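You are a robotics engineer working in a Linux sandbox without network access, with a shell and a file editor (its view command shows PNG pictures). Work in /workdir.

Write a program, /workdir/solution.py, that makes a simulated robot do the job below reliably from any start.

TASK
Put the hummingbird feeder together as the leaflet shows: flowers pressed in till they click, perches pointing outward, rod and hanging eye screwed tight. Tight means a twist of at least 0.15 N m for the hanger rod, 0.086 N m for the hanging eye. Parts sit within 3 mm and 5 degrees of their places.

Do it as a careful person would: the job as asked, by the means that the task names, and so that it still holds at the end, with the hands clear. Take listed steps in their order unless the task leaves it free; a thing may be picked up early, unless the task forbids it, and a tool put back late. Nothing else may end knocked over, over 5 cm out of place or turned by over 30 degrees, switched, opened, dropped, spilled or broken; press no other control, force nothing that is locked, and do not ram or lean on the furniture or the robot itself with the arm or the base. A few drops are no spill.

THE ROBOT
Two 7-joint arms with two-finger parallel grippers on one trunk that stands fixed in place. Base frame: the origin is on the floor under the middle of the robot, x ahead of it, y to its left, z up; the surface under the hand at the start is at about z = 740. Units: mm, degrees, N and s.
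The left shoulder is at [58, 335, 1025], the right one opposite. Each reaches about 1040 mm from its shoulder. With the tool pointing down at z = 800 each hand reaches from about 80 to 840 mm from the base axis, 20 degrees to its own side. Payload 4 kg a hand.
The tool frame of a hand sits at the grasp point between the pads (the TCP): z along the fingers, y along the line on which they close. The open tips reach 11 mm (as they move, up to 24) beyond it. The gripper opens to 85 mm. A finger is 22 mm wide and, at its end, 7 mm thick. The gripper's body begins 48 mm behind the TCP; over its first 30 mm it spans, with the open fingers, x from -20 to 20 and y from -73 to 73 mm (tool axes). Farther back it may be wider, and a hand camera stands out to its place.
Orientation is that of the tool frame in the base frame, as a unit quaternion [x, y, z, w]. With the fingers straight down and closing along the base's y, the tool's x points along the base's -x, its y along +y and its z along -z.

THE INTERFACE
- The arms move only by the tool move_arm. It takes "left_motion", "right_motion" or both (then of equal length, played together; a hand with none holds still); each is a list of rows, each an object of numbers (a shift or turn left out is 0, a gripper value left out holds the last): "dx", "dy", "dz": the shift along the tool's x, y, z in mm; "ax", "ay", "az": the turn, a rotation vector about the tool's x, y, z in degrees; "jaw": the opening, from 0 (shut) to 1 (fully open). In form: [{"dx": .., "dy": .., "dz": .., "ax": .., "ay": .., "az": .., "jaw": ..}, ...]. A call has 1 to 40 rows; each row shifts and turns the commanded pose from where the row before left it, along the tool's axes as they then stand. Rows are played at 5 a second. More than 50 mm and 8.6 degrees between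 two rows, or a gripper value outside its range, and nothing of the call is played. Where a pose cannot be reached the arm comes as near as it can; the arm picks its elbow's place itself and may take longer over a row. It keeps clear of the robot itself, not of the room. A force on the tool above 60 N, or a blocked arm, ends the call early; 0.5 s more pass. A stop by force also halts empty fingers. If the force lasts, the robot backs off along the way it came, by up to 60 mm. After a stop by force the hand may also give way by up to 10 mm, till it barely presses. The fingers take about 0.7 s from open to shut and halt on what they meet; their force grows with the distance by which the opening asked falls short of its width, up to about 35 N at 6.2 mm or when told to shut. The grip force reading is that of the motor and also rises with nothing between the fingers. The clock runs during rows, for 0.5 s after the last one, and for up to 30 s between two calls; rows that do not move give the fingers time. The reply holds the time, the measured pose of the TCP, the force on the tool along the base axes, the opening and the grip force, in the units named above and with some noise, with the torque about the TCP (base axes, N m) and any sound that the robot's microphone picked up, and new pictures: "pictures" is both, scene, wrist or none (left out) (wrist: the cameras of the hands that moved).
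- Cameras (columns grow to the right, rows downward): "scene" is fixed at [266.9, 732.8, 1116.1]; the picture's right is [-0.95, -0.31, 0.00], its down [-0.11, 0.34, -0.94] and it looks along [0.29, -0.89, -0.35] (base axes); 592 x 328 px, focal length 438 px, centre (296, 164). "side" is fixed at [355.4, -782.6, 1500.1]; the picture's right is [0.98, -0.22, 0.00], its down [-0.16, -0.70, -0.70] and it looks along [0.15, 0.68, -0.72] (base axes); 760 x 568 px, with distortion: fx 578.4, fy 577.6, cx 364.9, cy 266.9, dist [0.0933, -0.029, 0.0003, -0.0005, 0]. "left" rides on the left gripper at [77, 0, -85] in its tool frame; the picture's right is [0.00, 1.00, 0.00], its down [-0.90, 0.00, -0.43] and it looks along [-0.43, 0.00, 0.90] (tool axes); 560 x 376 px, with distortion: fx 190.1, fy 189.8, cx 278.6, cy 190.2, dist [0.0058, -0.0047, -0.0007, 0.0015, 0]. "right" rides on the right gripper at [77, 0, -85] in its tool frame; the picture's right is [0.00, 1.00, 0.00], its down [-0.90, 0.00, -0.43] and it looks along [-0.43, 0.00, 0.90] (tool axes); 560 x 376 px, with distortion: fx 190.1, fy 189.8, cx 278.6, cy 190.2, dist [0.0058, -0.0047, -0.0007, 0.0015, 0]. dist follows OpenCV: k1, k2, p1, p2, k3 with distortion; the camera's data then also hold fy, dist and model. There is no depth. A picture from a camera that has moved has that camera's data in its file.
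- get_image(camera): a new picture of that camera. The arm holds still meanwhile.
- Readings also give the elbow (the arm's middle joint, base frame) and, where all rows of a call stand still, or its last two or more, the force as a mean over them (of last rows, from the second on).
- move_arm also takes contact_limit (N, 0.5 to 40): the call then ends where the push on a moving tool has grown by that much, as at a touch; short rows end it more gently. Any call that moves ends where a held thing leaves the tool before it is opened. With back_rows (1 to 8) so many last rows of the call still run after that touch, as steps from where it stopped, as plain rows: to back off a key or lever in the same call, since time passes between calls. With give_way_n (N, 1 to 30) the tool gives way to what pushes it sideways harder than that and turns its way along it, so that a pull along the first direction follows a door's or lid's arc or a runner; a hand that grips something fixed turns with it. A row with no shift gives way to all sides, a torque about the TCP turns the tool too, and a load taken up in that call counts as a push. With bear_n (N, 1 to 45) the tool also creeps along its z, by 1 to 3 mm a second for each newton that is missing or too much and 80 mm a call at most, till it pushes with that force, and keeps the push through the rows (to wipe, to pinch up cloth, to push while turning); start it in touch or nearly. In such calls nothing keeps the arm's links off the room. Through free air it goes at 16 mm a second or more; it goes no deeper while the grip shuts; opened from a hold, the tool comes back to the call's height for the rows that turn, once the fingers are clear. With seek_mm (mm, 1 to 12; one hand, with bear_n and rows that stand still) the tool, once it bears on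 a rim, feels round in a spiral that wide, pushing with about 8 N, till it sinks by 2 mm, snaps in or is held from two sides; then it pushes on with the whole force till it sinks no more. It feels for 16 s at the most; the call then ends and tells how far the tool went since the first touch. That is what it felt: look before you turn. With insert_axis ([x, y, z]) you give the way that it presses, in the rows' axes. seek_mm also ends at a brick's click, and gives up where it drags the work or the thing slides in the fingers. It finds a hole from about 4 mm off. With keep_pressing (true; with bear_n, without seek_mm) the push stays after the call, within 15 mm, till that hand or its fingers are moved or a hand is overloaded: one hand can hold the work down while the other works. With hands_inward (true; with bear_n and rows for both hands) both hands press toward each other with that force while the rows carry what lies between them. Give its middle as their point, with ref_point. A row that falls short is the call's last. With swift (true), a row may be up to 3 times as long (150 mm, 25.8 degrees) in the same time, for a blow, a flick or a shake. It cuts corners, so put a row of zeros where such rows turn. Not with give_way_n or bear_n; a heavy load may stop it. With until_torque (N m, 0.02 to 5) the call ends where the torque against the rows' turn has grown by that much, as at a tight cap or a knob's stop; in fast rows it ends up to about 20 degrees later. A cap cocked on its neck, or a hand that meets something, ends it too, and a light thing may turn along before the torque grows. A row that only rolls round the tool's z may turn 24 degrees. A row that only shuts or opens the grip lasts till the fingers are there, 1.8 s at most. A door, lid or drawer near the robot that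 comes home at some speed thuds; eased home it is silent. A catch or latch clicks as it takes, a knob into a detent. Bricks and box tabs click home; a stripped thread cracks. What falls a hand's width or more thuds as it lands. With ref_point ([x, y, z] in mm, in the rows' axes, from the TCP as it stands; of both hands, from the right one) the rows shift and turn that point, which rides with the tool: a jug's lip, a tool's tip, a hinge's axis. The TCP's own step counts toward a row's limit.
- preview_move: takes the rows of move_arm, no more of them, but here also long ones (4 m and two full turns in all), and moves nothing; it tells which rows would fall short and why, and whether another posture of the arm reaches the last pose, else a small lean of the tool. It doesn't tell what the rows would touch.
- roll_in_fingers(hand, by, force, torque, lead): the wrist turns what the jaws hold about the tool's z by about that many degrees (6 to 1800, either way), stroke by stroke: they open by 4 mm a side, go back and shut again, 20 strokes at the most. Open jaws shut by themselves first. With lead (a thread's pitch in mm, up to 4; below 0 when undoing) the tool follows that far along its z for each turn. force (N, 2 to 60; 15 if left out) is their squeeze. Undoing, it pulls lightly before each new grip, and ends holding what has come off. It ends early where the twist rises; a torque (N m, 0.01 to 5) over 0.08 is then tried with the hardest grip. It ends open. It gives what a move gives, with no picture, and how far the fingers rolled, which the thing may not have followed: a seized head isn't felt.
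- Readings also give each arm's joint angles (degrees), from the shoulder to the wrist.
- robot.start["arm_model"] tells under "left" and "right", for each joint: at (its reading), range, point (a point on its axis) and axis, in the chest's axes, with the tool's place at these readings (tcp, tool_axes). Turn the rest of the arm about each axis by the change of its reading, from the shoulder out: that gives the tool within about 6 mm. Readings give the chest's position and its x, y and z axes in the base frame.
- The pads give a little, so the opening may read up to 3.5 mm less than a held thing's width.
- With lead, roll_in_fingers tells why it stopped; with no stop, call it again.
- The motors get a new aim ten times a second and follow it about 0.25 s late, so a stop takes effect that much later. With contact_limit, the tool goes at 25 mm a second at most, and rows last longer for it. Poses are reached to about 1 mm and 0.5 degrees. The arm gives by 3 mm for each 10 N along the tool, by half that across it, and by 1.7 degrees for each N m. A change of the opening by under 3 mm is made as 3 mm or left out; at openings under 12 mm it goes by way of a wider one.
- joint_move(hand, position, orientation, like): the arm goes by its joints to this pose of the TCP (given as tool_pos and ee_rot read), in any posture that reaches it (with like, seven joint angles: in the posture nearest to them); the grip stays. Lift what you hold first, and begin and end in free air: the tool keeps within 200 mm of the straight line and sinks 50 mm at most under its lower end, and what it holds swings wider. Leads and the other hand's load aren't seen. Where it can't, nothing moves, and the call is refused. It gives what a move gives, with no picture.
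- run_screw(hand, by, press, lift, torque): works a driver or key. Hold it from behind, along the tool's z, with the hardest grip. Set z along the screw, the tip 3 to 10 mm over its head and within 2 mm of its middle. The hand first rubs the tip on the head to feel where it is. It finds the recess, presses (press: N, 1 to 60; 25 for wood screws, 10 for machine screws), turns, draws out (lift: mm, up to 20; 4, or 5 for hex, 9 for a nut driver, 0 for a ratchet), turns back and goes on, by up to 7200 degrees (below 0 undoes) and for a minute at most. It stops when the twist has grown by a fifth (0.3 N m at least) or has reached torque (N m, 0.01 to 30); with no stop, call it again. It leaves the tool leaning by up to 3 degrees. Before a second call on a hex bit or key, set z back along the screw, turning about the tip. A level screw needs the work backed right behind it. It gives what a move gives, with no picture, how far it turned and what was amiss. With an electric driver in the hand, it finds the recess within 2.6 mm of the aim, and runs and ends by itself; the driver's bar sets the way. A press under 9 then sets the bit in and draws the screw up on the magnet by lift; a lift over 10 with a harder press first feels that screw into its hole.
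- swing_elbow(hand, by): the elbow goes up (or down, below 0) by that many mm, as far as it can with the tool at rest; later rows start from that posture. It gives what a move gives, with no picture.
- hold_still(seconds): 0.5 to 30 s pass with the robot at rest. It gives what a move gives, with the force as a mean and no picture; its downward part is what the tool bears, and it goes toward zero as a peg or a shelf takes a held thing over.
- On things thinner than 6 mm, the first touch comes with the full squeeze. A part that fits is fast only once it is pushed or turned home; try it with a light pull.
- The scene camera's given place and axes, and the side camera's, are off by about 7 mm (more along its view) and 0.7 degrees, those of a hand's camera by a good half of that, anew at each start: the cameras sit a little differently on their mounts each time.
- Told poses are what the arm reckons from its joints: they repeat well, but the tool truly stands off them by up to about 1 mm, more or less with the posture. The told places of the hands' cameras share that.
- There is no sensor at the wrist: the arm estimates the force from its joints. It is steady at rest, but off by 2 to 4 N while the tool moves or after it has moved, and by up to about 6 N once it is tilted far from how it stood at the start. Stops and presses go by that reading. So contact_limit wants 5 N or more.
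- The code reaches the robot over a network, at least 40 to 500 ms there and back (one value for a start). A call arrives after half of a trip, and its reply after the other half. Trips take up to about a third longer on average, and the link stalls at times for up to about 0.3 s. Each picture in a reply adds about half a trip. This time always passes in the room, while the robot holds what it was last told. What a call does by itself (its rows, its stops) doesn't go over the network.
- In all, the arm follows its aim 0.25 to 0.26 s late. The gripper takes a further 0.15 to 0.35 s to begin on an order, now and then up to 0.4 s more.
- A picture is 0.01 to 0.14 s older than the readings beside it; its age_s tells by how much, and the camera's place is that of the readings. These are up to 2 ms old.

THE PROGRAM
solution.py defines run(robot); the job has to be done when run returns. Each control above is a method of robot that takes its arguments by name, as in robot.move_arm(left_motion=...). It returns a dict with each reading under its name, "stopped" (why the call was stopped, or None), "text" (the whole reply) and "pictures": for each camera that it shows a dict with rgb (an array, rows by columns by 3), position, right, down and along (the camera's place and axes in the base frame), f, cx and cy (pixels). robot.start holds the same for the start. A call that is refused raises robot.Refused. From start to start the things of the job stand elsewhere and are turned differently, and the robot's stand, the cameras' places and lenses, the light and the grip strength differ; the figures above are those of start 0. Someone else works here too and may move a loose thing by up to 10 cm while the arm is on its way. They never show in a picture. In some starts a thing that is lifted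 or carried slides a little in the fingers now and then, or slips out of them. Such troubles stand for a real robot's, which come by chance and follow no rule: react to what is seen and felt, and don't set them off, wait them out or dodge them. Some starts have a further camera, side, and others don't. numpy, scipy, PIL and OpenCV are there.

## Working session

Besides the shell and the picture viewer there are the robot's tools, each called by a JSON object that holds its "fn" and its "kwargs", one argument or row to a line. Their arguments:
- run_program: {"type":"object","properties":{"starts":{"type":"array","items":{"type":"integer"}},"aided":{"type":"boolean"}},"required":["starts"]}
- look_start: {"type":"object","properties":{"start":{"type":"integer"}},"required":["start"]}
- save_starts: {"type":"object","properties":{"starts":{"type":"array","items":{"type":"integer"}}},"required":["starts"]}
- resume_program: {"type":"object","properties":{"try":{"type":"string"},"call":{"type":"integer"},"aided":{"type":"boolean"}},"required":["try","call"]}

Start 0 reads:
clock: 0.0
left_tool_pos: [501.0, 211.4, 1006.7]
left_ee_rot: [-0.001, 1.0, 0.0, 0.0]
left_force: [0.0, 0.0, 0.0]
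left_torque: [0.0, 0.0, 0.0]
left_finger_gap: 85.1
left_grip_force: 0.0
left_joint angles: [-16.8, 30.6, -51.4, 84.9, 24.2, 76.1, 143.5]
left_elbow: [259.2, 398.0, 1389.0]
right_tool_pos: [411.2, -206.8, 1078.2]
right_ee_rot: [-0.001, 1.0, 0.001, 0.002]
right_force: [0.0, 0.0, 0.0]
right_torque: [0.0, 0.0, 0.0]
right_finger_gap: 85.1
right_grip_force: 0.1
right_joint angles: [-29.3, 17.9, -64.8, 90.0, 16.3, 82.3, 143.5]
right_elbow: [164.1, -398.1, 1426.9]
chest position: [-0.1, 0.2, 1024.7]
chest axes: [[1.0, 0.0, 0.0], [0.0, 1.0, 0.0], [0.0, 0.0, 1.0]]
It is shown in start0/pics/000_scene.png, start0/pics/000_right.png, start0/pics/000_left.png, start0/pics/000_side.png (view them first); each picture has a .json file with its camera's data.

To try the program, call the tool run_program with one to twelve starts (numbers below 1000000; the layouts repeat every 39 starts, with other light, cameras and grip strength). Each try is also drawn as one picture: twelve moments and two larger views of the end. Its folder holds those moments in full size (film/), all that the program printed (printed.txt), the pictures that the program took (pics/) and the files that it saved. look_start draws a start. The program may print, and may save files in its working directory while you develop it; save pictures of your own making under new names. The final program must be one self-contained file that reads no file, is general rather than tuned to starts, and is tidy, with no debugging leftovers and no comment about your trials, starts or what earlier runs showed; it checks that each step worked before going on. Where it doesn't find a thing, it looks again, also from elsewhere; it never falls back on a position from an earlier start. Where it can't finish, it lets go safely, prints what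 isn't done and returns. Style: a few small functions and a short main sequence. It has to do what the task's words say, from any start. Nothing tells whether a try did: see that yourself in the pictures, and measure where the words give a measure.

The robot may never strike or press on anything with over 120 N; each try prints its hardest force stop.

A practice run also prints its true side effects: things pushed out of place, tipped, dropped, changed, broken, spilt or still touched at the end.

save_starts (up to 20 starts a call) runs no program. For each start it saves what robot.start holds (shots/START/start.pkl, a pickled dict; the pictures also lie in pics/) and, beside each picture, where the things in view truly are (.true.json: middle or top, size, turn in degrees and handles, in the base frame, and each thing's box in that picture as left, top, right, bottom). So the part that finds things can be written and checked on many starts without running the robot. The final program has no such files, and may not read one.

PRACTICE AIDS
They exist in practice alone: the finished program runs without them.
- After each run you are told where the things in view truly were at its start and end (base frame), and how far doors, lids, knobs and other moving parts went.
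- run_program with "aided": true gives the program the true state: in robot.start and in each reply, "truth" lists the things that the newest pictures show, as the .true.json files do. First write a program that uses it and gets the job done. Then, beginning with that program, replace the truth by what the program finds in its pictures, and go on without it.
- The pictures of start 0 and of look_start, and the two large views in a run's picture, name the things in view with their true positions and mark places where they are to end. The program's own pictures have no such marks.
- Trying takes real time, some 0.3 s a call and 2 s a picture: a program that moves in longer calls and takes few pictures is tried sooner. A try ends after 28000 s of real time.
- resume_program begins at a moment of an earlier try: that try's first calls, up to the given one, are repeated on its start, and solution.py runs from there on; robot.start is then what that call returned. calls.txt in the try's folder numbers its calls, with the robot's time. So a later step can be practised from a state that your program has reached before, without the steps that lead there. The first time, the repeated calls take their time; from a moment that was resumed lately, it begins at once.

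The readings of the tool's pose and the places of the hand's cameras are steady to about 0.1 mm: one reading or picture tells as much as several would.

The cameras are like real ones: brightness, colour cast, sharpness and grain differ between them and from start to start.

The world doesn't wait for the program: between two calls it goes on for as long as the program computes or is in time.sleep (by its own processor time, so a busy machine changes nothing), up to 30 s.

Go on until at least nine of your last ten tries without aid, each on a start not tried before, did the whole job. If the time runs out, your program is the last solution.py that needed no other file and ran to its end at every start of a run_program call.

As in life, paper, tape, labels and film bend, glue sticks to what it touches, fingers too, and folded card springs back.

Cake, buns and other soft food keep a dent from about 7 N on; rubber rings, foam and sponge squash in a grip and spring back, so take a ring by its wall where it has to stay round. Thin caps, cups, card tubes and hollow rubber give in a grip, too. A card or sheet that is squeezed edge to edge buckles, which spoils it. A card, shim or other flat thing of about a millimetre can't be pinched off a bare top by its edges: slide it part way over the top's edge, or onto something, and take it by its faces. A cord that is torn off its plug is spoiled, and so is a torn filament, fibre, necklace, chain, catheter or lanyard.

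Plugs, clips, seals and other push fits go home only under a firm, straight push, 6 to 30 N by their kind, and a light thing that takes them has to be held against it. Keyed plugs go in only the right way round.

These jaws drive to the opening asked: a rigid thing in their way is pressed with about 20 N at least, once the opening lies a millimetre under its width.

```bash
cd /workdir; ls -laR . | head -60; cat start0/pics/*.json | head -150; nproc; free -g; python3 -V; pip list 2>/dev/null | head -50
```

```text
.:
total 16
drwxr-xr-x  4 agent agent 4096 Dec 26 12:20 .
drwxr-xr-x 22 root  root  4096 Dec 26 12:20 ..
drwxr-xr-x  2 agent agent 4096 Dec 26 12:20 pics
drwxr-xr-x  3 agent agent 4096 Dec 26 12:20 start0

./pics:
total 8
drwxr-xr-x 2 agent agent 4096 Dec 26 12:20 .
drwxr-xr-x 4 agent agent 4096 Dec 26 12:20 ..

./start0:
total 12
drwxr-xr-x 3 agent agent 4096 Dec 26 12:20 .
drwxr-xr-x 4 agent agent 4096 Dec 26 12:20 ..
drwxr-xr-x 2 agent agent 4096 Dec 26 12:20 pics

./start0/pics:
total 1500
drwxr-xr-x 2 agent agent   4096 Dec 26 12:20 .
drwxr-xr-x 3 agent agent   4096 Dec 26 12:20 ..
-rw-r--r-- 1 agent agent    272 Jan  1  1970 000_left.json
-rw-r--r-- 1 agent agent 244611 Jan  1  1970 000_left.png
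-rw-r--r-- 1 agent agent    272 Jan  1  1970 000_right.json
-rw-r--r-- 1 agent agent 313584 Jan  1  1970 000_right.png
-rw-r--r-- 1 agent agent    197 Jan  1  1970 000_scene.json
-rw-r--r-- 1 agent agent 264875 Jan  1  1970 000_scene.png
-rw-r--r-- 1 agent agent    272 Jan  1  1970 000_side.json
-rw-r--r-- 1 agent agent 680470 Jan  1  1970 000_side.png
{"position": [424.3, 212.4, 1091.1], "right": [-0.0008, 1.0, 0.0002], "down": [0.9031, 0.0006, 0.4293], "along": [0.4293, 0.0006, -0.9031], "f": 190.1, "cx": 278.6, "cy": 190.2, "fy": 189.8, "dist": [0.0058, -0.0047, -0.0007, 0.0015, 0], "model": "radial", "age_s": 0.037}{"position": [333.7, -207.1, 1163.5], "right": [-0.001, 1.0, 0.0018], "down": [0.9012, 0.0001, 0.4334], "along": [0.4334, 0.0021, -0.9012], "f": 190.1, "cx": 278.6, "cy": 190.2, "fy": 189.8, "dist": [0.0058, -0.0047, -0.0007, 0.0015, 0], "model": "radial", "age_s": 0.041}{"position": [266.9, 732.8, 1116.1], "right": [-0.9522, -0.3056, 0.0], "down": [-0.1078, 0.3361, -0.9356], "along": [0.2859, -0.8909, -0.3529], "f": 438.1, "cx": 296.0, "cy": 164.0, "age_s": 0.107}{"position": [355.4, -782.6, 1500.1], "right": [0.9754, -0.2207, 0.0], "down": [-0.158, -0.6984, -0.6981], "along": [0.154, 0.6809, -0.716], "f": 578.4, "cx": 364.9, "cy": 266.9, "fy": 577.6, "dist": [0.0933, -0.029, 0.0003, -0.0005, 0], "model": "radial", "age_s": 0.075}2
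               total        used        free      shared  buff/cache   available
Mem:               3           0           3           0           0           3
Swap:              0           0           0
Python 3.13.15
```

View /workdir/start0/pics/000_scene.png

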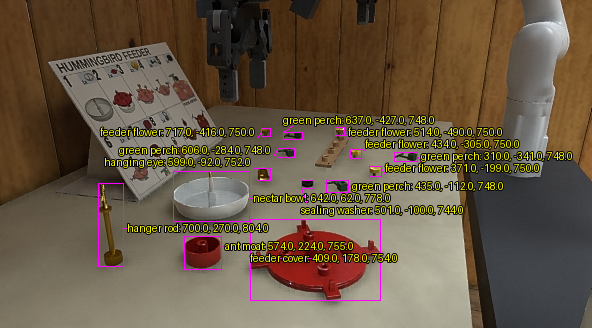

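View /workdir/start0/pics/000_right.png

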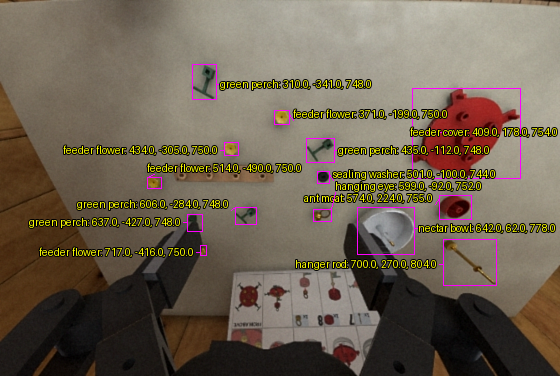

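View /workdir/start0/pics/000_left.png

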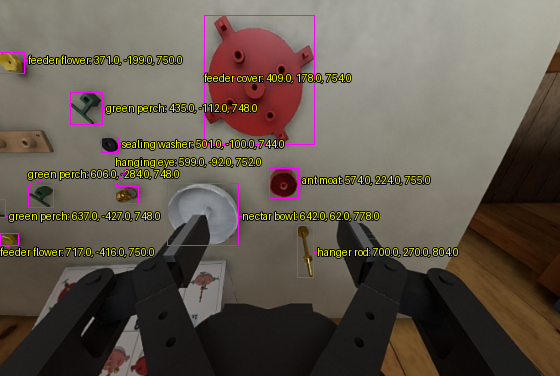

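View /workdir/start0/pics/000_side.png

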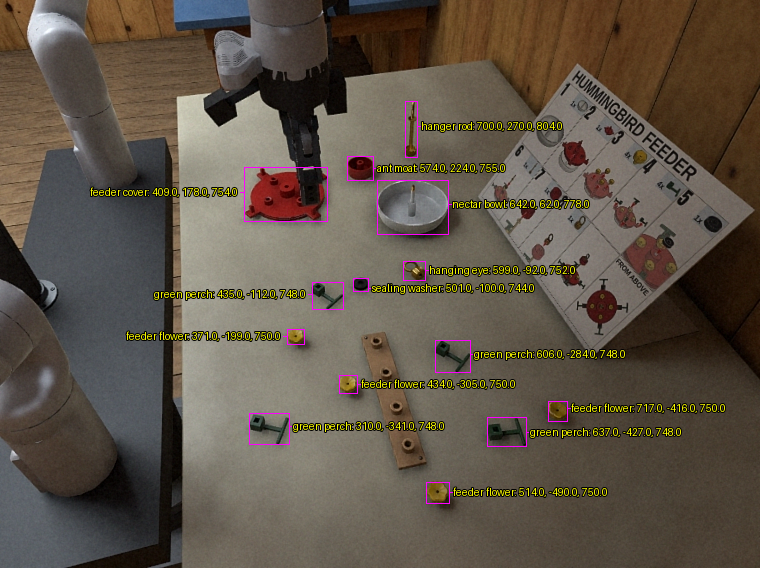

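{"fn": "save_starts", "kwargs": {
  "starts": [0,1,2,3,4,5,6,7,8,9,10,11,12,13,14,15,16,17,18,19]
}}

```text
shots/0: start.pkl, pics/000_scene.true.json, pics/000_right.true.json, pics/000_left.true.json, pics/000_side.true.json
shots/1: start.pkl, pics/000_scene.true.json, pics/000_right.true.json, pics/000_left.true.json, pics/000_side.true.json
shots/2: start.pkl, pics/000_scene.true.json, pics/000_right.true.json, pics/000_left.true.json, pics/000_side.true.json
shots/3: start.pkl, pics/000_scene.true.json, pics/000_right.true.json, pics/000_left.true.json, pics/000_side.true.json
shots/4: start.pkl, pics/000_scene.true.json, pics/000_right.true.json, pics/000_left.true.json, pics/000_side.true.json
shots/5: start.pkl, pics/000_scene.true.json, pics/000_right.true.json, pics/000_left.true.json, pics/000_side.true.json
shots/6: start.pkl, pics/000_scene.true.json, pics/000_right.true.json, pics/000_left.true.json, pics/000_side.true.json
shots/7: start.pkl, pics/000_scene.true.json, pics/000_right.true.json, pics/000_left.true.json, pics/000_side.true.json
shots/8: start.pkl, pics/000_scene.true.json, pics/000_right.true.json, pics/000_left.true.json, pics/000_side.true.json
shots/9: start.pkl, pics/000_scene.true.json, pics/000_right.true.json, pics/000_left.true.json, pics/000_side.true.json
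shots/10: start.pkl, pics/000_scene.true.json, pics/000_right.true.json, pics/000_left.true.json, pics/000_side.true.json
shots/11: start.pkl, pics/000_scene.true.json, pics/000_right.true.json, pics/000_left.true.json, pics/000_side.true.json
shots/12: start.pkl, pics/000_scene.true.json, pics/000_right.true.json, pics/000_left.true.json, pics/000_side.true.json
shots/13: start.pkl, pics/000_scene.true.json, pics/000_right.true.json, pics/000_left.true.json, pics/000_side.true.json
shots/14: start.pkl, pics/000_scene.true.json, pics/000_right.true.json, pics/000_left.true.json, pics/000_side.true.json
shots/15: start.pkl, pics/000_scene.true.json, pics/000_right.true.json, pics/000_left.true.json, pics/000_side.true.json
shots/16: start.pkl, pics/000_scene.true.json, pics/000_right.true.json, pics/000_left.true.json, pics/000_side.true.json
shots/17: start.pkl, pics/000_scene.true.json, pics/000_right.true.json, pics/000_left.true.json, pics/000_side.true.json
shots/18: start.pkl, pics/000_scene.true.json, pics/000_right.true.json, pics/000_left.true.json, pics/000_side.true.json
shots/19: start.pkl, pics/000_scene.true.json, pics/000_right.true.json, pics/000_left.true.json, pics/000_side.true.json
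```

{"fn": "look_start", "kwargs": {
  "start": 1
}}

```text
clock: 0.0
left_tool_pos: [451.9, 84.6, 1037.9]
left_ee_rot: [-0.001, 1.0, 0.0, 0.0]
left_force: [0.0, 0.0, 0.0]
left_torque: [0.0, 0.0, 0.0]
left_finger_gap: 85.2
left_grip_force: 0.1
left_joint angles: [17.6, 23.4, -21.9, 80.2, 8.7, 78.0, 140.3]
left_elbow: [218.9, 286.0, 1411.9]
right_tool_pos: [455.5, -296.0, 1079.4]
right_ee_rot: [0.0, 1.0, 0.0, 0.001]
right_force: [0.0, 0.0, 0.0]
right_torque: [0.0, 0.0, 0.0]
right_finger_gap: 85.2
right_grip_force: 0.1
right_joint angles: [-44.5, 31.9, -82.7, 85.4, 31.7, 90.1, 143.1]
right_elbow: [207.9, -490.0, 1384.9]
chest position: [-0.0, -0.1, 1024.7]
chest axes: [[1.0, 0.0004, 0.0], [-0.0004, 1.0, 0.0], [0.0, 0.0, 1.0]]
pictures: runs/002_start1/pics/000_scene.png, runs/002_start1/pics/000_right.png, runs/002_start1/pics/000_left.png, runs/002_start1/pics/000_side.png
```

```bash
cd /workdir; cat shots/0/pics/000_side.true.json | python3 -m json.tool --compact | head -c 6000; echo; python3 -c "
import pickle
d=pickle.load(open('shots/0/start.pkl','rb'))
for k,v in d.items():
    if k=='pictures': print(k,{c:list(p.keys()) for c,p in v.items()})
    else: print(k,v)
"; python3 -c "import numpy,scipy,cv2,PIL;print(numpy.__version__,scipy.__version__,cv2.__version__,PIL.__version__)"; python3 -c "import matplotlib"
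```

```text
{"time_s":0.0,"things":[{"name":"nectar bowl","centre":[642.0,62.0,778.0],"size":[140.0,140.0,76.0],"yaw":172.0,"tilt":0,"foot_top_z":[740.0,816.0],"box":[377,180,448,234]},{"name":"feeder cover","centre":[409.0,178.0,754.0],"size":[154.0,154.0,29.0],"yaw":-106.0,"tilt":0,"foot_top_z":[740.0,769.0],"box":[244,167,327,221]},{"name":"green perch","centre":[637.0,-427.0,748.0],"size":[48.0,42.0,16.0],"yaw":-7.0,"tilt":0,"foot_top_z":[740.0,756.0],"box":[487,417,526,446]},{"name":"green perch","centre":[435.0,-112.0,748.0],"size":[48.0,42.0,16.0],"yaw":-52.0,"tilt":0,"foot_top_z":[740.0,756.0],"box":[312,282,343,309]},{"name":"green perch","centre":[310.0,-341.0,748.0],"size":[48.0,42.0,16.0],"yaw":-28.0,"tilt":0,"foot_top_z":[740.0,756.0],"box":[249,413,289,444]},{"name":"green perch","centre":[606.0,-284.0,748.0],"size":[48.0,42.0,16.0],"yaw":-50.0,"tilt":0,"foot_top_z":[740.0,756.0],"box":[435,340,470,372]},{"name":"sealing washer","centre":[501.0,-100.0,744.0],"size":[26.0,26.0,8.0],"yaw":-38.0,"tilt":0,"foot_top_z":[740.0,748.0],"box":[353,278,368,291]},{"name":"ant moat","centre":[574.0,224.0,755.0],"size":[54.0,53.0,30.0],"yaw":118.0,"tilt":0,"foot_top_z":[740.0,770.0],"box":[347,156,373,180]},{"name":"feeder flower","centre":[371.0,-199.0,750.0],"size":[26.0,26.0,20.0],"yaw":118.0,"tilt":0,"foot_top_z":[740.0,760.0],"box":[287,329,304,344]},{"name":"feeder flower","centre":[434.0,-305.0,750.0],"size":[26.0,26.0,20.0],"yaw":-77.0,"tilt":0,"foot_top_z":[740.0,760.0],"box":[339,375,357,393]},{"name":"feeder flower","centre":[514.0,-490.0,750.0],"size":[26.0,26.0,20.0],"yaw":-163.0,"tilt":0,"foot_top_z":[740.0,760.0],"box":[426,482,449,503]},{"name":"feeder flower","centre":[717.0,-416.0,750.0],"size":[26.0,26.0,20.0],"yaw":155.0,"tilt":0,"foot_top_z":[740.0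,760.0],"box":[548,401,567,421]},{"name":"hanger rod","centre":[700.0,270.0,804.0],"size":[26.0,26.0,129.0],"yaw":-89.0,"tilt":0,"foot_top_z":[740.0,869.0],"box":[405,101,417,157]},{"name":"hanging eye","centre":[599.0,-92.0,752.0],"size":[30.0,24.0,42.0],"yaw":-156.0,"tilt":90,"foot_top_z":[740.0,764.0],"box":[403,261,425,280]}]}

stopped None
text clock: 0.0
left_tool_pos: [501.0, 211.4, 1006.7]
left_ee_rot: [-0.001, 1.0, 0.0, 0.0]
left_force: [0.0, 0.0, 0.0]
left_torque: [0.0, 0.0, 0.0]
left_finger_gap: 85.1
left_grip_force: 0.0
left_joint angles: [-16.8, 30.6, -51.4, 84.9, 24.2, 76.1, 143.5]
left_elbow: [259.2, 398.0, 1389.0]
right_tool_pos: [411.2, -206.8, 1078.2]
right_ee_rot: [-0.001, 1.0, 0.001, 0.002]
right_force: [0.0, 0.0, 0.0]
right_torque: [0.0, 0.0, 0.0]
right_finger_gap: 85.1
right_grip_force: 0.1
right_joint angles: [-29.3, 17.9, -64.8, 90.0, 16.3, 82.3, 143.5]
right_elbow: [164.1, -398.1, 1426.9]
chest position: [-0.1, 0.2, 1024.7]
chest axes: [[1.0, 0.0, 0.0], [0.0, 1.0, 0.0], [0.0, 0.0, 1.0]]
clock 0.0
left_tool_pos [501.0, 211.4, 1006.7]
left_ee_rot [-0.001, 1.0, 0.0, 0.0]
left_force [0.0, 0.0, 0.0]
left_torque [0.0, 0.0, 0.0]
left_finger_gap 85.1
left_grip_force 0.0
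left_joint angles [-16.8, 30.6, -51.4, 84.9, 24.2, 76.1, 143.5]
left_elbow [259.2, 398.0, 1389.0]
right_tool_pos [411.2, -206.8, 1078.2]
right_ee_rot [-0.001, 1.0, 0.001, 0.002]
right_force [0.0, 0.0, 0.0]
right_torque [0.0, 0.0, 0.0]
right_finger_gap 85.1
right_grip_force 0.1
right_joint angles [-29.3, 17.9, -64.8, 90.0, 16.3, 82.3, 143.5]
right_elbow [164.1, -398.1, 1426.9]
chest position [-0.1, 0.2, 1024.7]
chest axes [[1.0, 0.0, 0.0], [0.0, 1.0, 0.0], [0.0, 0.0, 1.0]]
pictures {'scene': ['position', 'right', 'down', 'along', 'f', 'cx', 'cy', 'age_s', 'rgb'], 'right': ['position', 'right', 'down', 'along', 'f', 'cx', 'cy', 'fy', 'dist', 'model', 'age_s', 'rgb'], 'left': ['position', 'right', 'down', 'along', 'f', 'cx', 'cy', 'fy', 'dist', 'model', 'age_s', 'rgb'], 'side': ['position', 'right', 'down', 'along', 'f', 'cx', 'cy', 'fy', 'dist', 'model', 'age_s', 'rgb']}
arm_model {'left': {'at': [-16.83, 30.64, -51.38, 84.91, 24.15, 76.09, 143.49], 'range': [[-175.0, 175.0], [-126.0, 126.0], [-175.0, 175.0], [2.0, 145.0], [-175.0, 175.0], [-117.0, 117.0], [-175.0, 175.0]], 'point': [[60.0, 330.0, -128.4], [58.4, 335.1, 0.0], [159.2, 372.3, 181.0], [258.9, 398.3, 364.6], [418.6, 273.0, 317.0], [501.2, 211.7, 291.5], [501.0, 211.5, 124.0]], 'axis': [[0.0, 0.0, -1.0], [-0.2895, 0.9572, 0.0], [0.4878, 0.1475, 0.8604], [0.4627, 0.7921, -0.3981], [0.7806, -0.5769, -0.2405], [0.5941, 0.8044, -0.0011], [-0.0007, -0.0008, -1.0]], 'slides': [False, False, False, False, False, False, False], 'tcp': [500.9, 211.3, -18.0], 'tool_axes': [[-1.0, -0.001, 0.0007], [-0.001, 1.0, -0.0008], [-0.0007, -0.0008, -1.0]]}, 'right': {'at': [-29.25, 17.88, -64.77, 90.0, 16.35, 82.29, 143.46], 'range': [[-175.0, 175.0], [-126.0, 126.0], [-175.0, 175.0], [2.0, 145.0], [-175.0, 175.0], [-117.0, 117.0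], [-175.0, 175.0]], 'point': [[60.0, -330.0, -128.4], [57.4, -334.7, 0.0], [110.6, -371.8, 200.2], [163.5, -398.3, 402.2], [326.0, -270.1, 376.7], [410.2, -207.3, 362.9], [410.7, -207.0, 195.4]], 'axis': [[0.0, 0.0, 1.0], [0.4887, 0.8725, 0.0], [-0.2679, 0.1501, -0.9517], [-0.5429, 0.7925, 0.2778], [-0.796, -0.5911, 0.1308], [-0.5963, 0.8027, -0.0013], [-0.0035, -0.0009, 1.0]], 'slides': [False, False, False, False, False, False, False], 'tcp': [411.2, -206.9, 53.4], 'tool_axes': [[-1.0, -0.0011, -0.0035], [-0.0011, 1.0, 0.0009], [0.0035, 0.0009, -1.0]]}}
2.3.5 1.16.1 4.12.0 12.3.0Traceback (most recent call last):
  File "<string>", line 1, in <module>
    import matplotlib
ModuleNotFoundError: No module named 'matplotlib'
```

View /workdir/runs/002_start1/pics/000_side.png

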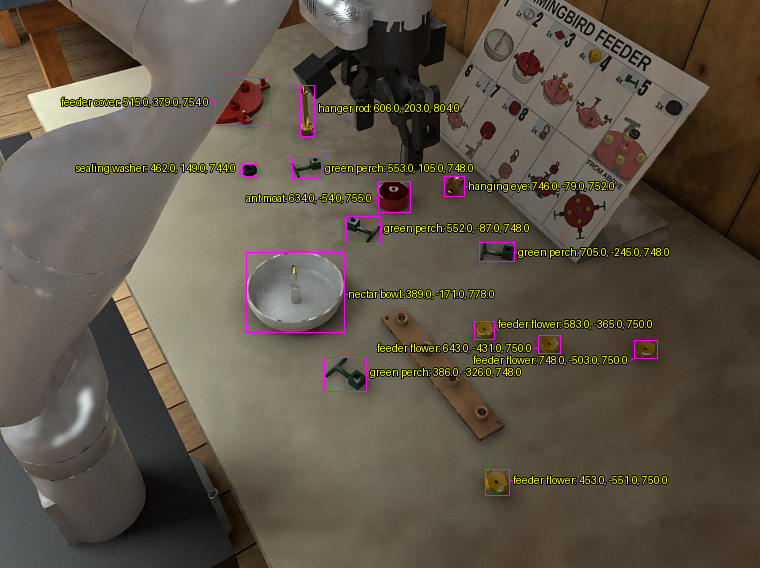

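{"fn": "save_starts", "kwargs": {
  "starts": [20,21,22,23,24,25,26,27,28,29,30,31,32,33,34,35,36,37,38]
}}

```text
shots/20: start.pkl, pics/000_scene.true.json, pics/000_right.true.json, pics/000_left.true.json, pics/000_side.true.json
shots/21: start.pkl, pics/000_scene.true.json, pics/000_right.true.json, pics/000_left.true.json, pics/000_side.true.json
shots/22: start.pkl, pics/000_scene.true.json, pics/000_right.true.json, pics/000_left.true.json, pics/000_side.true.json
shots/23: start.pkl, pics/000_scene.true.json, pics/000_right.true.json, pics/000_left.true.json, pics/000_side.true.json
shots/24: start.pkl, pics/000_scene.true.json, pics/000_right.true.json, pics/000_left.true.json, pics/000_side.true.json
shots/25: start.pkl, pics/000_scene.true.json, pics/000_right.true.json, pics/000_left.true.json, pics/000_side.true.json
shots/26: start.pkl, pics/000_scene.true.json, pics/000_right.true.json, pics/000_left.true.json, pics/000_side.true.json
shots/27: start.pkl, pics/000_scene.true.json, pics/000_right.true.json, pics/000_left.true.json, pics/000_side.true.json
shots/28: start.pkl, pics/000_scene.true.json, pics/000_right.true.json, pics/000_left.true.json, pics/000_side.true.json
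shots/29: start.pkl, pics/000_scene.true.json, pics/000_right.true.json, pics/000_left.true.json, pics/000_side.true.json
shots/30: start.pkl, pics/000_scene.true.json, pics/000_right.true.json, pics/000_left.true.json, pics/000_side.true.json
shots/31: start.pkl, pics/000_scene.true.json, pics/000_right.true.json, pics/000_left.true.json, pics/000_side.true.json
shots/32: start.pkl, pics/000_scene.true.json, pics/000_right.true.json, pics/000_left.true.json, pics/000_side.true.json
shots/33: start.pkl, pics/000_scene.true.json, pics/000_right.true.json, pics/000_left.true.json, pics/000_side.true.json
shots/34: start.pkl, pics/000_scene.true.json, pics/000_right.true.json, pics/000_left.true.json, pics/000_side.true.json
shots/35: start.pkl, pics/000_scene.true.json, pics/000_right.true.json, pics/000_left.true.json, pics/000_side.true.json
shots/36: start.pkl, pics/000_scene.true.json, pics/000_right.true.json, pics/000_left.true.json, pics/000_side.true.json
shots/37: start.pkl, pics/000_scene.true.json, pics/000_right.true.json, pics/000_left.true.json, pics/000_side.true.json
shots/38: start.pkl, pics/000_scene.true.json, pics/000_right.true.json, pics/000_left.true.json, pics/000_side.true.json
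```

```bash
cd /workdir; cat > tab.py <<'E'
import json,glob,pickle,sys
import numpy as np
def truth(s):
    T={}
    for f in glob.glob(f'shots/{s}/pics/*.true.json'):
        for t in json.load(open(f))['things']:
            T[(t['name'],tuple(t['centre']))]=t
    return list(T.values())
if __name__=='__main__':
  for s in range(39):
    d=pickle.load(open(f'shots/{s}/start.pkl','rb'))
    T=truth(s)
    print('---',s,list(d['pictures']),d['left_tool_pos'],d['right_tool_pos'],d['chest position'], len(T))
    by={}
    for t in T: by.setdefault(t['name'],[]).append(t)
    for n in sorted(by):
        if s<6 or n in('nectar bowl','hanging eye'):
          print('  ',n,by[n][0]['size'],[(*map(int,t['centre']),int(t['yaw']),t['tilt']) for t in by[n]])
E
python3 tab.py
```

```text
--- 0 ['scene', 'right', 'left', 'side'] [501.0, 211.4, 1006.7] [411.2, -206.8, 1078.2] [-0.1, 0.2, 1024.7] 14
   ant moat [54.0, 53.0, 30.0] [(574, 224, 755, 118, 0)]
   feeder cover [154.0, 154.0, 29.0] [(409, 178, 754, -106, 0)]
   feeder flower [26.0, 26.0, 20.0] [(371, -199, 750, 118, 0), (434, -305, 750, -77, 0), (514, -490, 750, -163, 0), (717, -416, 750, 155, 0)]
   green perch [48.0, 42.0, 16.0] [(637, -427, 748, -7, 0), (435, -112, 748, -52, 0), (310, -341, 748, -28, 0), (606, -284, 748, -50, 0)]
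   hanger rod [26.0, 26.0, 129.0] [(700, 270, 804, -89, 0)]
   hanging eye [30.0, 24.0, 42.0] [(599, -92, 752, -156, 90)]
   nectar bowl [140.0, 140.0, 76.0] [(642, 62, 778, 172, 0)]
   sealing washer [26.0, 26.0, 8.0] [(501, -100, 744, -38, 0)]
--- 1 ['scene', 'right', 'left', 'side'] [451.9, 84.6, 1037.9] [455.5, -296.0, 1079.4] [-0.0, -0.1, 1024.7] 14
   ant moat [54.0, 53.0, 30.0] [(634, -54, 755, -109, 0)]
   feeder cover [154.0, 154.0, 29.0] [(515, 379, 754, 138, 0)]
   feeder flower [26.0, 26.0, 20.0] [(583, -365, 750, -133, 0), (453, -551, 750, 35, 0), (643, -431, 750, -70, 0), (748, -503, 750, -121, 0)]
   green perch [48.0, 42.0, 16.0] [(553, 105, 748, 169, 0), (552, -87, 748, -61, 0), (386, -326, 748, 107, 0), (705, -245, 748, 133, 0)]
   hanger rod [26.0, 26.0, 129.0] [(606, 203, 804, -72, 0)]
   hanging eye [30.0, 24.0, 42.0] [(746, -79, 752, 123, 90)]
   nectar bowl [140.0, 140.0, 76.0] [(389, -171, 778, -128, 0)]
   sealing washer [26.0, 26.0, 8.0] [(462, 149, 744, 165, 0)]
--- 2 ['scene', 'right', 'left', 'side'] [512.2, 293.9, 1013.1] [501.7, -207.9, 1005.2] [-0.2, 0.1, 1024.8] 15
   ant moat [54.0, 53.0, 30.0] [(564, 515, 755, -111, 0)]
   feeder cover [154.0, 154.0, 29.0] [(489, 252, 754, -16, 0)]
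   feeder flower [26.0, 26.0, 20.0] [(355, -116, 750, -19, 0), (464, -96, 750, -14, 0), (667, -279, 750, -1, 0), (620, -208, 750, -136, 0)]
   feeder leaflet [420.0, 193.0, 265.0] [(886, -48, 873, -89, 0)]
   green perch [48.0, 42.0, 16.0] [(496, 4, 748, 166, 0), (583, -419, 748, -92, 0), (421, -480, 748, 173, 0), (582, -305, 748, 88, 0)]
   hanger rod [26.0, 26.0, 129.0] [(720, 235, 804, -83, 0)]
   hanging eye [30.0, 24.0, 42.0] [(564, -69, 752, -164, 90)]
   nectar bowl [140.0, 140.0, 76.0] [(633, 68, 778, -89, 0)]
   sealing washer [26.0, 26.0, 8.0] [(496, 420, 744, 87, 0)]
--- 3 ['scene', 'right', 'left', 'side'] [505.0, 200.3, 1018.6] [490.4, -234.3, 1034.4] [-0.0, 0.2, 1024.9] 14
   ant moat [54.0, 53.0, 30.0] [(623, 239, 755, -17, 0)]
   feeder cover [154.0, 154.0, 29.0] [(338, 49, 754, 119, 0)]
   feeder flower [26.0, 26.0, 20.0] [(343, -301, 750, -95, 0), (690, -267, 750, -146, 0), (694, -567, 750, 122, 0), (610, -442, 750, -2, 0)]
   green perch [48.0, 42.0, 16.0] [(482, -116, 748, 89, 0), (702, -199, 748, -113, 0), (503, -626, 748, 7, 0), (567, -311, 748, -45, 0)]
   hanger rod [26.0, 26.0, 129.0] [(719, 144, 804, -86, 0)]
   hanging eye [30.0, 24.0, 42.0] [(779, -416, 752, 102, 90)]
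   nectar bowl [140.0, 140.0, 76.0] [(634, -50, 778, 142, 0)]
   sealing washer [26.0, 26.0, 8.0] [(719, 301, 744, -126, 0)]
--- 4 ['scene', 'right', 'left', 'side'] [523.4, 146.1, 991.1] [475.2, -263.7, 1057.6] [0.1, -0.0, 1024.7] 14
   ant moat [54.0, 53.0, 30.0] [(522, 86, 755, -132, 0)]
   feeder cover [154.0, 154.0, 29.0] [(691, 90, 754, 131, 0)]
   feeder flower [26.0, 26.0, 20.0] [(589, -273, 750, 62, 0), (762, -202, 750, -122, 0), (453, -502, 750, -46, 0), (708, -405, 750, -70, 0)]
   green perch [48.0, 42.0, 16.0] [(456, -227, 748, -25, 0), (668, -260, 748, -159, 0), (771, -503, 748, 0, 0), (454, -580, 748, -106, 0)]
   hanger rod [26.0, 26.0, 129.0] [(719, 254, 804, -109, 0)]
   hanging eye [30.0, 24.0, 42.0] [(771, -130, 752, 135, 90)]
   nectar bowl [140.0, 140.0, 76.0] [(627, -139, 778, -91, 0)]
   sealing washer [26.0, 26.0, 8.0] [(478, 201, 744, 68, 0)]
--- 5 ['scene', 'right', 'left', 'side'] [531.0, 114.1, 1016.4] [469.7, -272.7, 1088.9] [-0.1, -0.1, 1024.8] 14
   ant moat [54.0, 53.0, 30.0] [(687, 189, 755, 136, 0)]
   feeder cover [154.0, 154.0, 29.0] [(447, 32, 754, 156, 0)]
   feeder flower [26.0, 26.0, 20.0] [(726, -494, 750, -177, 0), (427, -216, 750, -82, 0), (601, -563, 750, -39, 0), (743, -574, 750, -76, 0)]
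   green perch [48.0, 42.0, 16.0] [(480, -504, 748, -36, 0), (429, -335, 748, 99, 0), (738, -249, 748, 37, 0), (675, -558, 748, -33, 0)]
   hanger rod [26.0, 26.0, 129.0] [(608, 234, 804, -126, 0)]
   hanging eye [30.0, 24.0, 42.0] [(656, -343, 752, 147, 90)]
   nectar bowl [140.0, 140.0, 76.0] [(581, -185, 778, -109, 0)]
   sealing washer [26.0, 26.0, 8.0] [(590, 293, 744, -57, 0)]
--- 6 ['scene', 'right', 'left', 'side'] [528.0, 337.5, 1004.8] [528.2, -126.1, 1002.2] [-0.0, -0.0, 1024.9] 15
   hanging eye [30.0, 24.0, 42.0] [(746, -261, 752, 54, 90)]
   nectar bowl [140.0, 140.0, 76.0] [(587, 29, 778, -96, 0)]
--- 7 ['scene', 'right', 'left', 'side'] [482.1, 251.2, 1009.5] [513.5, -178.7, 1006.6] [0.0, -0.0, 1024.8] 14
   hanging eye [30.0, 24.0, 42.0] [(622, -81, 752, 176, 90)]
   nectar bowl [140.0, 140.0, 76.0] [(703, 53, 778, -71, 0)]
--- 8 ['scene', 'right', 'left', 'side'] [493.5, 228.0, 1018.1] [501.2, -210.1, 1013.2] [0.1, 0.2, 1024.9] 14
   hanging eye [30.0, 24.0, 42.0] [(728, -298, 752, -99, 90)]
   nectar bowl [140.0, 140.0, 76.0] [(534, -82, 778, 125, 0)]
--- 9 ['scene', 'right', 'left', 'side'] [483.9, 247.1, 1036.4] [429.9, -162.2, 1084.5] [0.0, 0.2, 1024.8] 14
   hanging eye [30.0, 24.0, 42.0] [(559, 37, 752, 47, 90)]
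   nectar bowl [140.0, 140.0, 76.0] [(415, 68, 778, 29, 0)]
--- 10 ['scene', 'right', 'left', 'side'] [510.3, 186.8, 996.3] [494.5, -225.6, 1019.7] [0.0, -0.2, 1024.7] 14
   hanging eye [30.0, 24.0, 42.0] [(677, 107, 752, 62, 90)]
   nectar bowl [140.0, 140.0, 76.0] [(511, -29, 778, 87, 0)]
--- 11 ['scene', 'right', 'left', 'side'] [495.3, 222.8, 1066.2] [498.3, -215.3, 994.1] [-0.1, -0.0, 1024.9] 14
   hanging eye [30.0, 24.0, 42.0] [(559, -305, 752, -101, 90)]
   nectar bowl [140.0, 140.0, 76.0] [(591, -42, 778, -175, 0)]
--- 12 ['scene', 'right', 'left', 'side'] [484.1, 246.6, 1075.4] [438.4, -137.6, 1092.7] [0.1, -0.1, 1024.8] 14
   hanging eye [30.0, 24.0, 42.0] [(396, 33, 752, 9, 90)]
   nectar bowl [140.0, 140.0, 76.0] [(658, -54, 778, -173, 0)]
--- 13 ['scene', 'right', 'left', 'side'] [438.6, 139.5, 1054.8] [518.2, -278.7, 985.1] [0.1, -0.0, 1024.8] 14
   hanging eye [30.0, 24.0, 42.0] [(622, -266, 752, -62, 90)]
   nectar bowl [140.0, 140.0, 76.0] [(604, -95, 778, -151, 0)]
--- 14 ['scene', 'right', 'left', 'side'] [437.5, 142.9, 1058.1] [472.9, -268.5, 1013.9] [-0.0, -0.0, 1024.9] 14
   hanging eye [30.0, 24.0, 42.0] [(769, -96, 752, -149, 90)]
   nectar bowl [140.0, 140.0, 76.0] [(624, -127, 778, -84, 0)]
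--- 15 ['scene', 'right', 'left', 'side'] [444.9, 115.4, 1073.7] [458.9, -292.1, 1050.7] [0.0, -0.0, 1025.0] 14
   hanging eye [30.0, 24.0, 42.0] [(746, -83, 752, -106, 90)]
   nectar bowl [140.0, 140.0, 76.0] [(608, -132, 778, -93, 0)]
--- 16 ['scene', 'right', 'left', 'side'] [516.4, 170.7, 1002.5] [434.8, -150.1, 1051.6] [0.1, -0.0, 1024.8] 15
   hanging eye [30.0, 24.0, 42.0] [(699, -104, 752, -36, 90)]
   nectar bowl [140.0, 140.0, 76.0] [(535, 10, 778, 89, 0)]
--- 17 ['scene', 'right', 'left', 'side'] [498.1, 216.3, 1020.8] [495.7, -222.9, 1060.5] [0.2, 0.1, 1024.9] 14
   hanging eye [30.0, 24.0, 42.0] [(319, -124, 752, 62, 90)]
   nectar bowl [140.0, 140.0, 76.0] [(549, 27, 778, -174, 0)]
--- 18 ['scene', 'right', 'left', 'side'] [434.6, 149.6, 1061.6] [435.0, -150.3, 1087.9] [0.0, 0.1, 1024.8] 14
   hanging eye [30.0, 24.0, 42.0] [(672, -80, 752, 109, 90)]
   nectar bowl [140.0, 140.0, 76.0] [(456, -105, 778, 147, 0)]
--- 19 ['scene', 'right', 'left', 'side'] [420.8, 184.4, 1094.4] [478.3, -256.8, 1075.6] [0.1, 0.0, 1025.0] 14
   hanging eye [30.0, 24.0, 42.0] [(640, -287, 752, 154, 90)]
   nectar bowl [140.0, 140.0, 76.0] [(719, -110, 778, -88, 0)]
--- 20 ['scene', 'right', 'left', 'side'] [452.5, 300.4, 1094.4] [521.0, -154.6, 1001.8] [-0.1, -0.1, 1024.6] 15
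   hanging eye [30.0, 24.0, 42.0] [(597, -219, 752, 118, 90)]
   nectar bowl [140.0, 140.0, 76.0] [(621, 31, 778, -168, 0)]
--- 21 ['scene', 'right', 'left', 'side'] [433.7, 152.3, 1072.3] [472.0, -270.6, 1034.0] [-0.0, -0.1, 1024.8] 14
   hanging eye [30.0, 24.0, 42.0] [(744, -211, 752, -154, 90)]
   nectar bowl [140.0, 140.0, 76.0] [(450, -61, 778, -160, 0)]
--- 22 ['scene', 'right', 'left', 'side'] [439.5, 136.2, 1083.2] [480.5, -254.8, 1021.7] [-0.1, 0.0, 1024.8] 14
   hanging eye [30.0, 24.0, 42.0] [(623, -317, 752, 167, 90)]
   nectar bowl [140.0, 140.0, 76.0] [(553, -42, 778, 138, 0)]
--- 23 ['scene', 'right', 'left', 'side'] [489.4, 390.7, 997.9] [455.2, -68.4, 1016.6] [-0.1, -0.1, 1024.8] 14
   hanging eye [30.0, 24.0, 42.0] [(609, -173, 752, -27, 90)]
   nectar bowl [140.0, 140.0, 76.0] [(559, 49, 778, -179, 0)]
--- 24 ['scene', 'right', 'left', 'side'] [454.8, 68.2, 1081.3] [460.5, -288.8, 1071.5] [0.1, 0.2, 1024.7] 14
   hanging eye [30.0, 24.0, 42.0] [(450, -398, 748, -54, 108)]
   nectar bowl [140.0, 140.0, 76.0] [(507, -100, 778, -2, 0)]
--- 25 ['scene', 'right', 'left', 'side'] [511.2, 183.7, 1035.3] [425.2, -175.0, 1089.8] [0.0, -0.0, 1024.9] 14
   hanging eye [30.0, 24.0, 42.0] [(650, -206, 752, 169, 90)]
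   nectar bowl [140.0, 140.0, 76.0] [(620, -52, 778, 178, 0)]
--- 26 ['scene', 'right', 'left', 'side'] [412.0, 204.2, 1085.5] [519.3, -161.9, 1018.1] [0.0, -0.1, 1024.9] 15
   hanging eye [30.0, 24.0, 42.0] [(605, -517, 752, 159, 90)]
   nectar bowl [140.0, 140.0, 76.0] [(559, -52, 778, 174, 0)]
--- 27 ['scene', 'right', 'left', 'side'] [503.6, 203.8, 1021.5] [477.2, -260.1, 1003.2] [0.1, -0.0, 1024.8] 14
   hanging eye [30.0, 24.0, 42.0] [(432, -3, 752, 74, 90)]
   nectar bowl [140.0, 140.0, 76.0] [(629, 8, 778, 116, 0)]
--- 28 ['scene', 'right', 'left', 'side'] [531.9, 108.7, 1024.5] [477.1, -328.7, 1048.1] [-0.0, -0.1, 1024.7] 14
   hanging eye [30.0, 24.0, 42.0] [(708, -424, 752, -17, 90)]
   nectar bowl [140.0, 140.0, 76.0] [(642, -164, 778, -14, 0)]
--- 29 ['scene', 'right', 'left', 'side'] [509.8, 188.4, 990.9] [470.0, -272.6, 1060.7] [0.2, 0.0, 1024.9] 14
   hanging eye [30.0, 24.0, 42.0] [(787, -447, 752, 27, 90)]
   nectar bowl [140.0, 140.0, 76.0] [(735, -122, 778, 133, 0)]
--- 30 ['scene', 'right', 'left', 'side'] [504.3, 201.6, 1017.7] [491.1, -232.9, 1059.3] [0.1, -0.1, 1024.6] 15
   hanging eye [30.0, 24.0, 42.0] [(612, -75, 752, 128, 90)]
   nectar bowl [140.0, 140.0, 76.0] [(624, 93, 778, -176, 0)]
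--- 31 ['scene', 'right', 'left', 'side'] [435.6, 145.4, 1088.3] [504.0, -202.2, 1043.9] [-0.0, -0.1, 1024.7] 14
   hanging eye [30.0, 24.0, 42.0] [(549, -183, 752, 161, 90)]
   nectar bowl [140.0, 140.0, 76.0] [(611, -70, 778, 88, 0)]
--- 32 ['scene', 'right', 'left', 'side'] [443.3, 120.8, 1090.1] [455.8, -296.3, 1044.0] [-0.0, -0.2, 1024.8] 14
   hanging eye [30.0, 24.0, 42.0] [(409, -360, 752, -157, 90)]
   nectar bowl [140.0, 140.0, 76.0] [(630, -88, 778, -44, 0)]
--- 33 ['scene', 'right', 'left', 'side'] [506.7, 196.1, 1027.7] [422.3, -183.7, 1089.0] [-0.1, 0.0, 1024.8] 14
   hanging eye [30.0, 24.0, 42.0] [(730, -21, 752, -148, 90)]
   nectar bowl [140.0, 140.0, 76.0] [(600, -136, 778, -97, 0)]
--- 34 ['scene', 'right', 'left', 'side'] [476.5, 262.7, 1055.8] [440.9, -129.3, 1076.4] [-0.0, -0.0, 1024.8] 14
   hanging eye [30.0, 24.0, 42.0] [(578, 13, 752, 15, 90)]
   nectar bowl [140.0, 140.0, 76.0] [(707, 13, 778, -19, 0)]
--- 35 ['scene', 'right', 'left', 'side'] [425.9, 338.2, 1093.2] [457.0, -51.4, 1013.2] [-0.0, 0.1, 1024.7] 15
   hanging eye [30.0, 24.0, 42.0] [(399, -290, 752, 1, 90)]
   nectar bowl [140.0, 140.0, 76.0] [(544, -48, 778, -85, 0)]
--- 36 ['scene', 'right', 'left', 'side'] [441.5, 128.9, 1072.7] [525.1, -342.2, 1019.7] [-0.2, -0.2, 1024.8] 14
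   hanging eye [30.0, 24.0, 42.0] [(817, -443, 752, 46, 90)]
   nectar bowl [140.0, 140.0, 76.0] [(562, -232, 778, -106, 0)]
--- 37 ['scene', 'right', 'left', 'side'] [443.2, 122.5, 1090.7] [472.7, -268.7, 1018.7] [-0.2, -0.0, 1024.7] 14
   hanging eye [30.0, 24.0, 42.0] [(805, -22, 752, -53, 90)]
   nectar bowl [140.0, 140.0, 76.0] [(474, 62, 778, 130, 0)]
--- 38 ['scene', 'right', 'left', 'side'] [419.1, 191.5, 1072.1] [500.3, -212.9, 991.5] [-0.2, 0.1, 1024.8] 15
   hanging eye [30.0, 24.0, 42.0] [(536, -470, 752, 32, 90)]
   nectar bowl [140.0, 140.0, 76.0] [(670, 17, 778, -171, 0)]
```

```bash
cd /workdir; cat > t1.py <<'E'
from tab import *
by={}
for s in range(39):
    for t in truth(s): by.setdefault(t['name'],[]).append((s,t))
for n,L in by.items():
    C=np.array([t['centre'] for s,t in L])
    print(n,len(L),C.min(0),C.max(0),set(tuple(t['size']) for s,t in L),sorted(set(t['tilt'] for s,t in L)))
    for s,t in L:
        if t['tilt'] not in (0,90) or n=='feeder leaflet': print('   ',s,t)
E
python3 t1.py
cat > mont.py <<'E'
import sys,cv2,numpy as np
def mont(files,out,cols=3,scale=1.0):
    ims=[cv2.imread(f) if isinstance(f,str) else f for f in files]
    h=max(i.shape[0] for i in ims);w=max(i.shape[1] for i in ims)
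    rows=(len(ims)+cols-1)//cols
    M=np.zeros((rows*h,cols*w,3),np.uint8)
    for k,i in enumerate(ims):
        M[k//cols*h:k//cols*h+i.shape[0],k%cols*w:k%cols*w+i.shape[1]]=i
    if scale!=1: M=cv2.resize(M,None,fx=scale,fy=scale,interpolation=cv2.INTER_AREA if scale<1 else cv2.INTER_CUBIC)
    cv2.imwrite(out,M)
if __name__=='__main__':
    mont(sys.argv[4:],sys.argv[1],int(sys.argv[2]),float(sys.argv[3]))
E
mkdir -p v; python3 mont.py v/a.png 4 0.6 shots/{2,3,4,5,6,7,8,9,10,11,12,13}/pics/000_side.png
```

```text
nectar bowl 39 [ 389. -232.  778.] [735.  93. 778.] {(140.0, 140.0, 76.0)} [0]
feeder cover 39 [ 338. -183.  754.] [806. 379. 754.] {(154.0, 154.0, 29.0)} [0]
green perch 156 [ 270. -626.  748.] [885. 193. 748.] {(48.0, 42.0, 16.0)} [0]
sealing washer 39 [ 380. -100.  744.] [801. 452. 744.] {(26.0, 26.0, 8.0)} [0]
ant moat 39 [354. -62. 755.] [846. 515. 755.] {(54.0, 53.0, 30.0)} [0]
feeder flower 156 [ 294. -640.  748.] [879. 171. 758.] {(26.0, 26.0, 20.0)} [0, 50]
    18 {'name': 'feeder flower', 'centre': [551.0, -281.0, 756.0], 'size': [26.0, 26.0, 20.0], 'yaw': -159.0, 'tilt': 50, 'foot_top_z': [736.0, 777.0], 'box': [81, 188, 98, 199]}
    38 {'name': 'feeder flower', 'centre': [478.0, -255.0, 748.0], 'size': [26.0, 26.0, 20.0], 'yaw': -178.0, 'tilt': 50, 'foot_top_z': [730.0, 767.0], 'box': [72, 161, 89, 173]}
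hanger rod 39 [534. 104. 804.] [845. 441. 804.] {(26.0, 26.0, 129.0)} [0]
hanging eye 39 [ 319. -517.  748.] [817. 107. 752.] {(30.0, 24.0, 42.0)} [90, 108]
    24 {'name': 'hanging eye', 'centre': [450.0, -398.0, 748.0], 'size': [30.0, 24.0, 42.0], 'yaw': -54.0, 'tilt': 108, 'foot_top_z': [727.0, 770.0], 'box': [55, 130, 74, 151]}
feeder leaflet 8 [ 837. -174.  873.] [907. 101. 873.] {(420.0, 193.0, 265.0)} [0]
    2 {'name': 'feeder leaflet', 'centre': [886.0, -48.0, 873.0], 'size': [420.0, 193.0, 265.0], 'yaw': -89.0, 'tilt': 0, 'foot_top_z': [740.0, 1005.0], 'box': [-9, 253, 235, 387]}
    6 {'name': 'feeder leaflet', 'centre': [907.0, -27.0, 873.0], 'size': [420.0, 193.0, 265.0], 'yaw': -85.0, 'tilt': 0, 'foot_top_z': [740.0, 1005.0], 'box': [-9, 254, 225, 387]}
    16 {'name': 'feeder leaflet', 'centre': [888.0, 9.0, 873.0], 'size': [420.0, 193.0, 265.0], 'yaw': -91.0, 'tilt': 0, 'foot_top_z': [740.0, 1005.0], 'box': [102, 255, 303, 387]}
    20 {'name': 'feeder leaflet', 'centre': [883.0, 32.0, 873.0], 'size': [420.0, 193.0, 265.0], 'yaw': -81.0, 'tilt': 0, 'foot_top_z': [740.0, 1005.0], 'box': [113, 243, 266, 387]}
    26 {'name': 'feeder leaflet', 'centre': [839.0, -174.0, 873.0], 'size': [420.0, 193.0, 265.0], 'yaw': -87.0, 'tilt': 0, 'foot_top_z': [740.0, 1005.0], 'box': [27, 250, 230, 387]}
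    30 {'name': 'feeder leaflet', 'centre': [887.0, 101.0, 873.0], 'size': [420.0, 193.0, 265.0], 'yaw': -84.0, 'tilt': 0, 'foot_top_z': [740.0, 1005.0], 'box': [117, 254, 331, 387]}
    35 {'name': 'feeder leaflet', 'centre': [837.0, -25.0, 873.0], 'size': [420.0, 193.0, 265.0], 'yaw': -101.0, 'tilt': 0, 'foot_top_z': [740.0, 1005.0], 'box': [-10, 233, 234, 387]}
    38 {'name': 'feeder leaflet', 'centre': [905.0, -99.0, 873.0], 'size': [420.0, 193.0, 265.0], 'yaw': -95.0, 'tilt': 0, 'foot_top_z': [740.0, 1005.0], 'box': [70, 266, 255, 387]}
```

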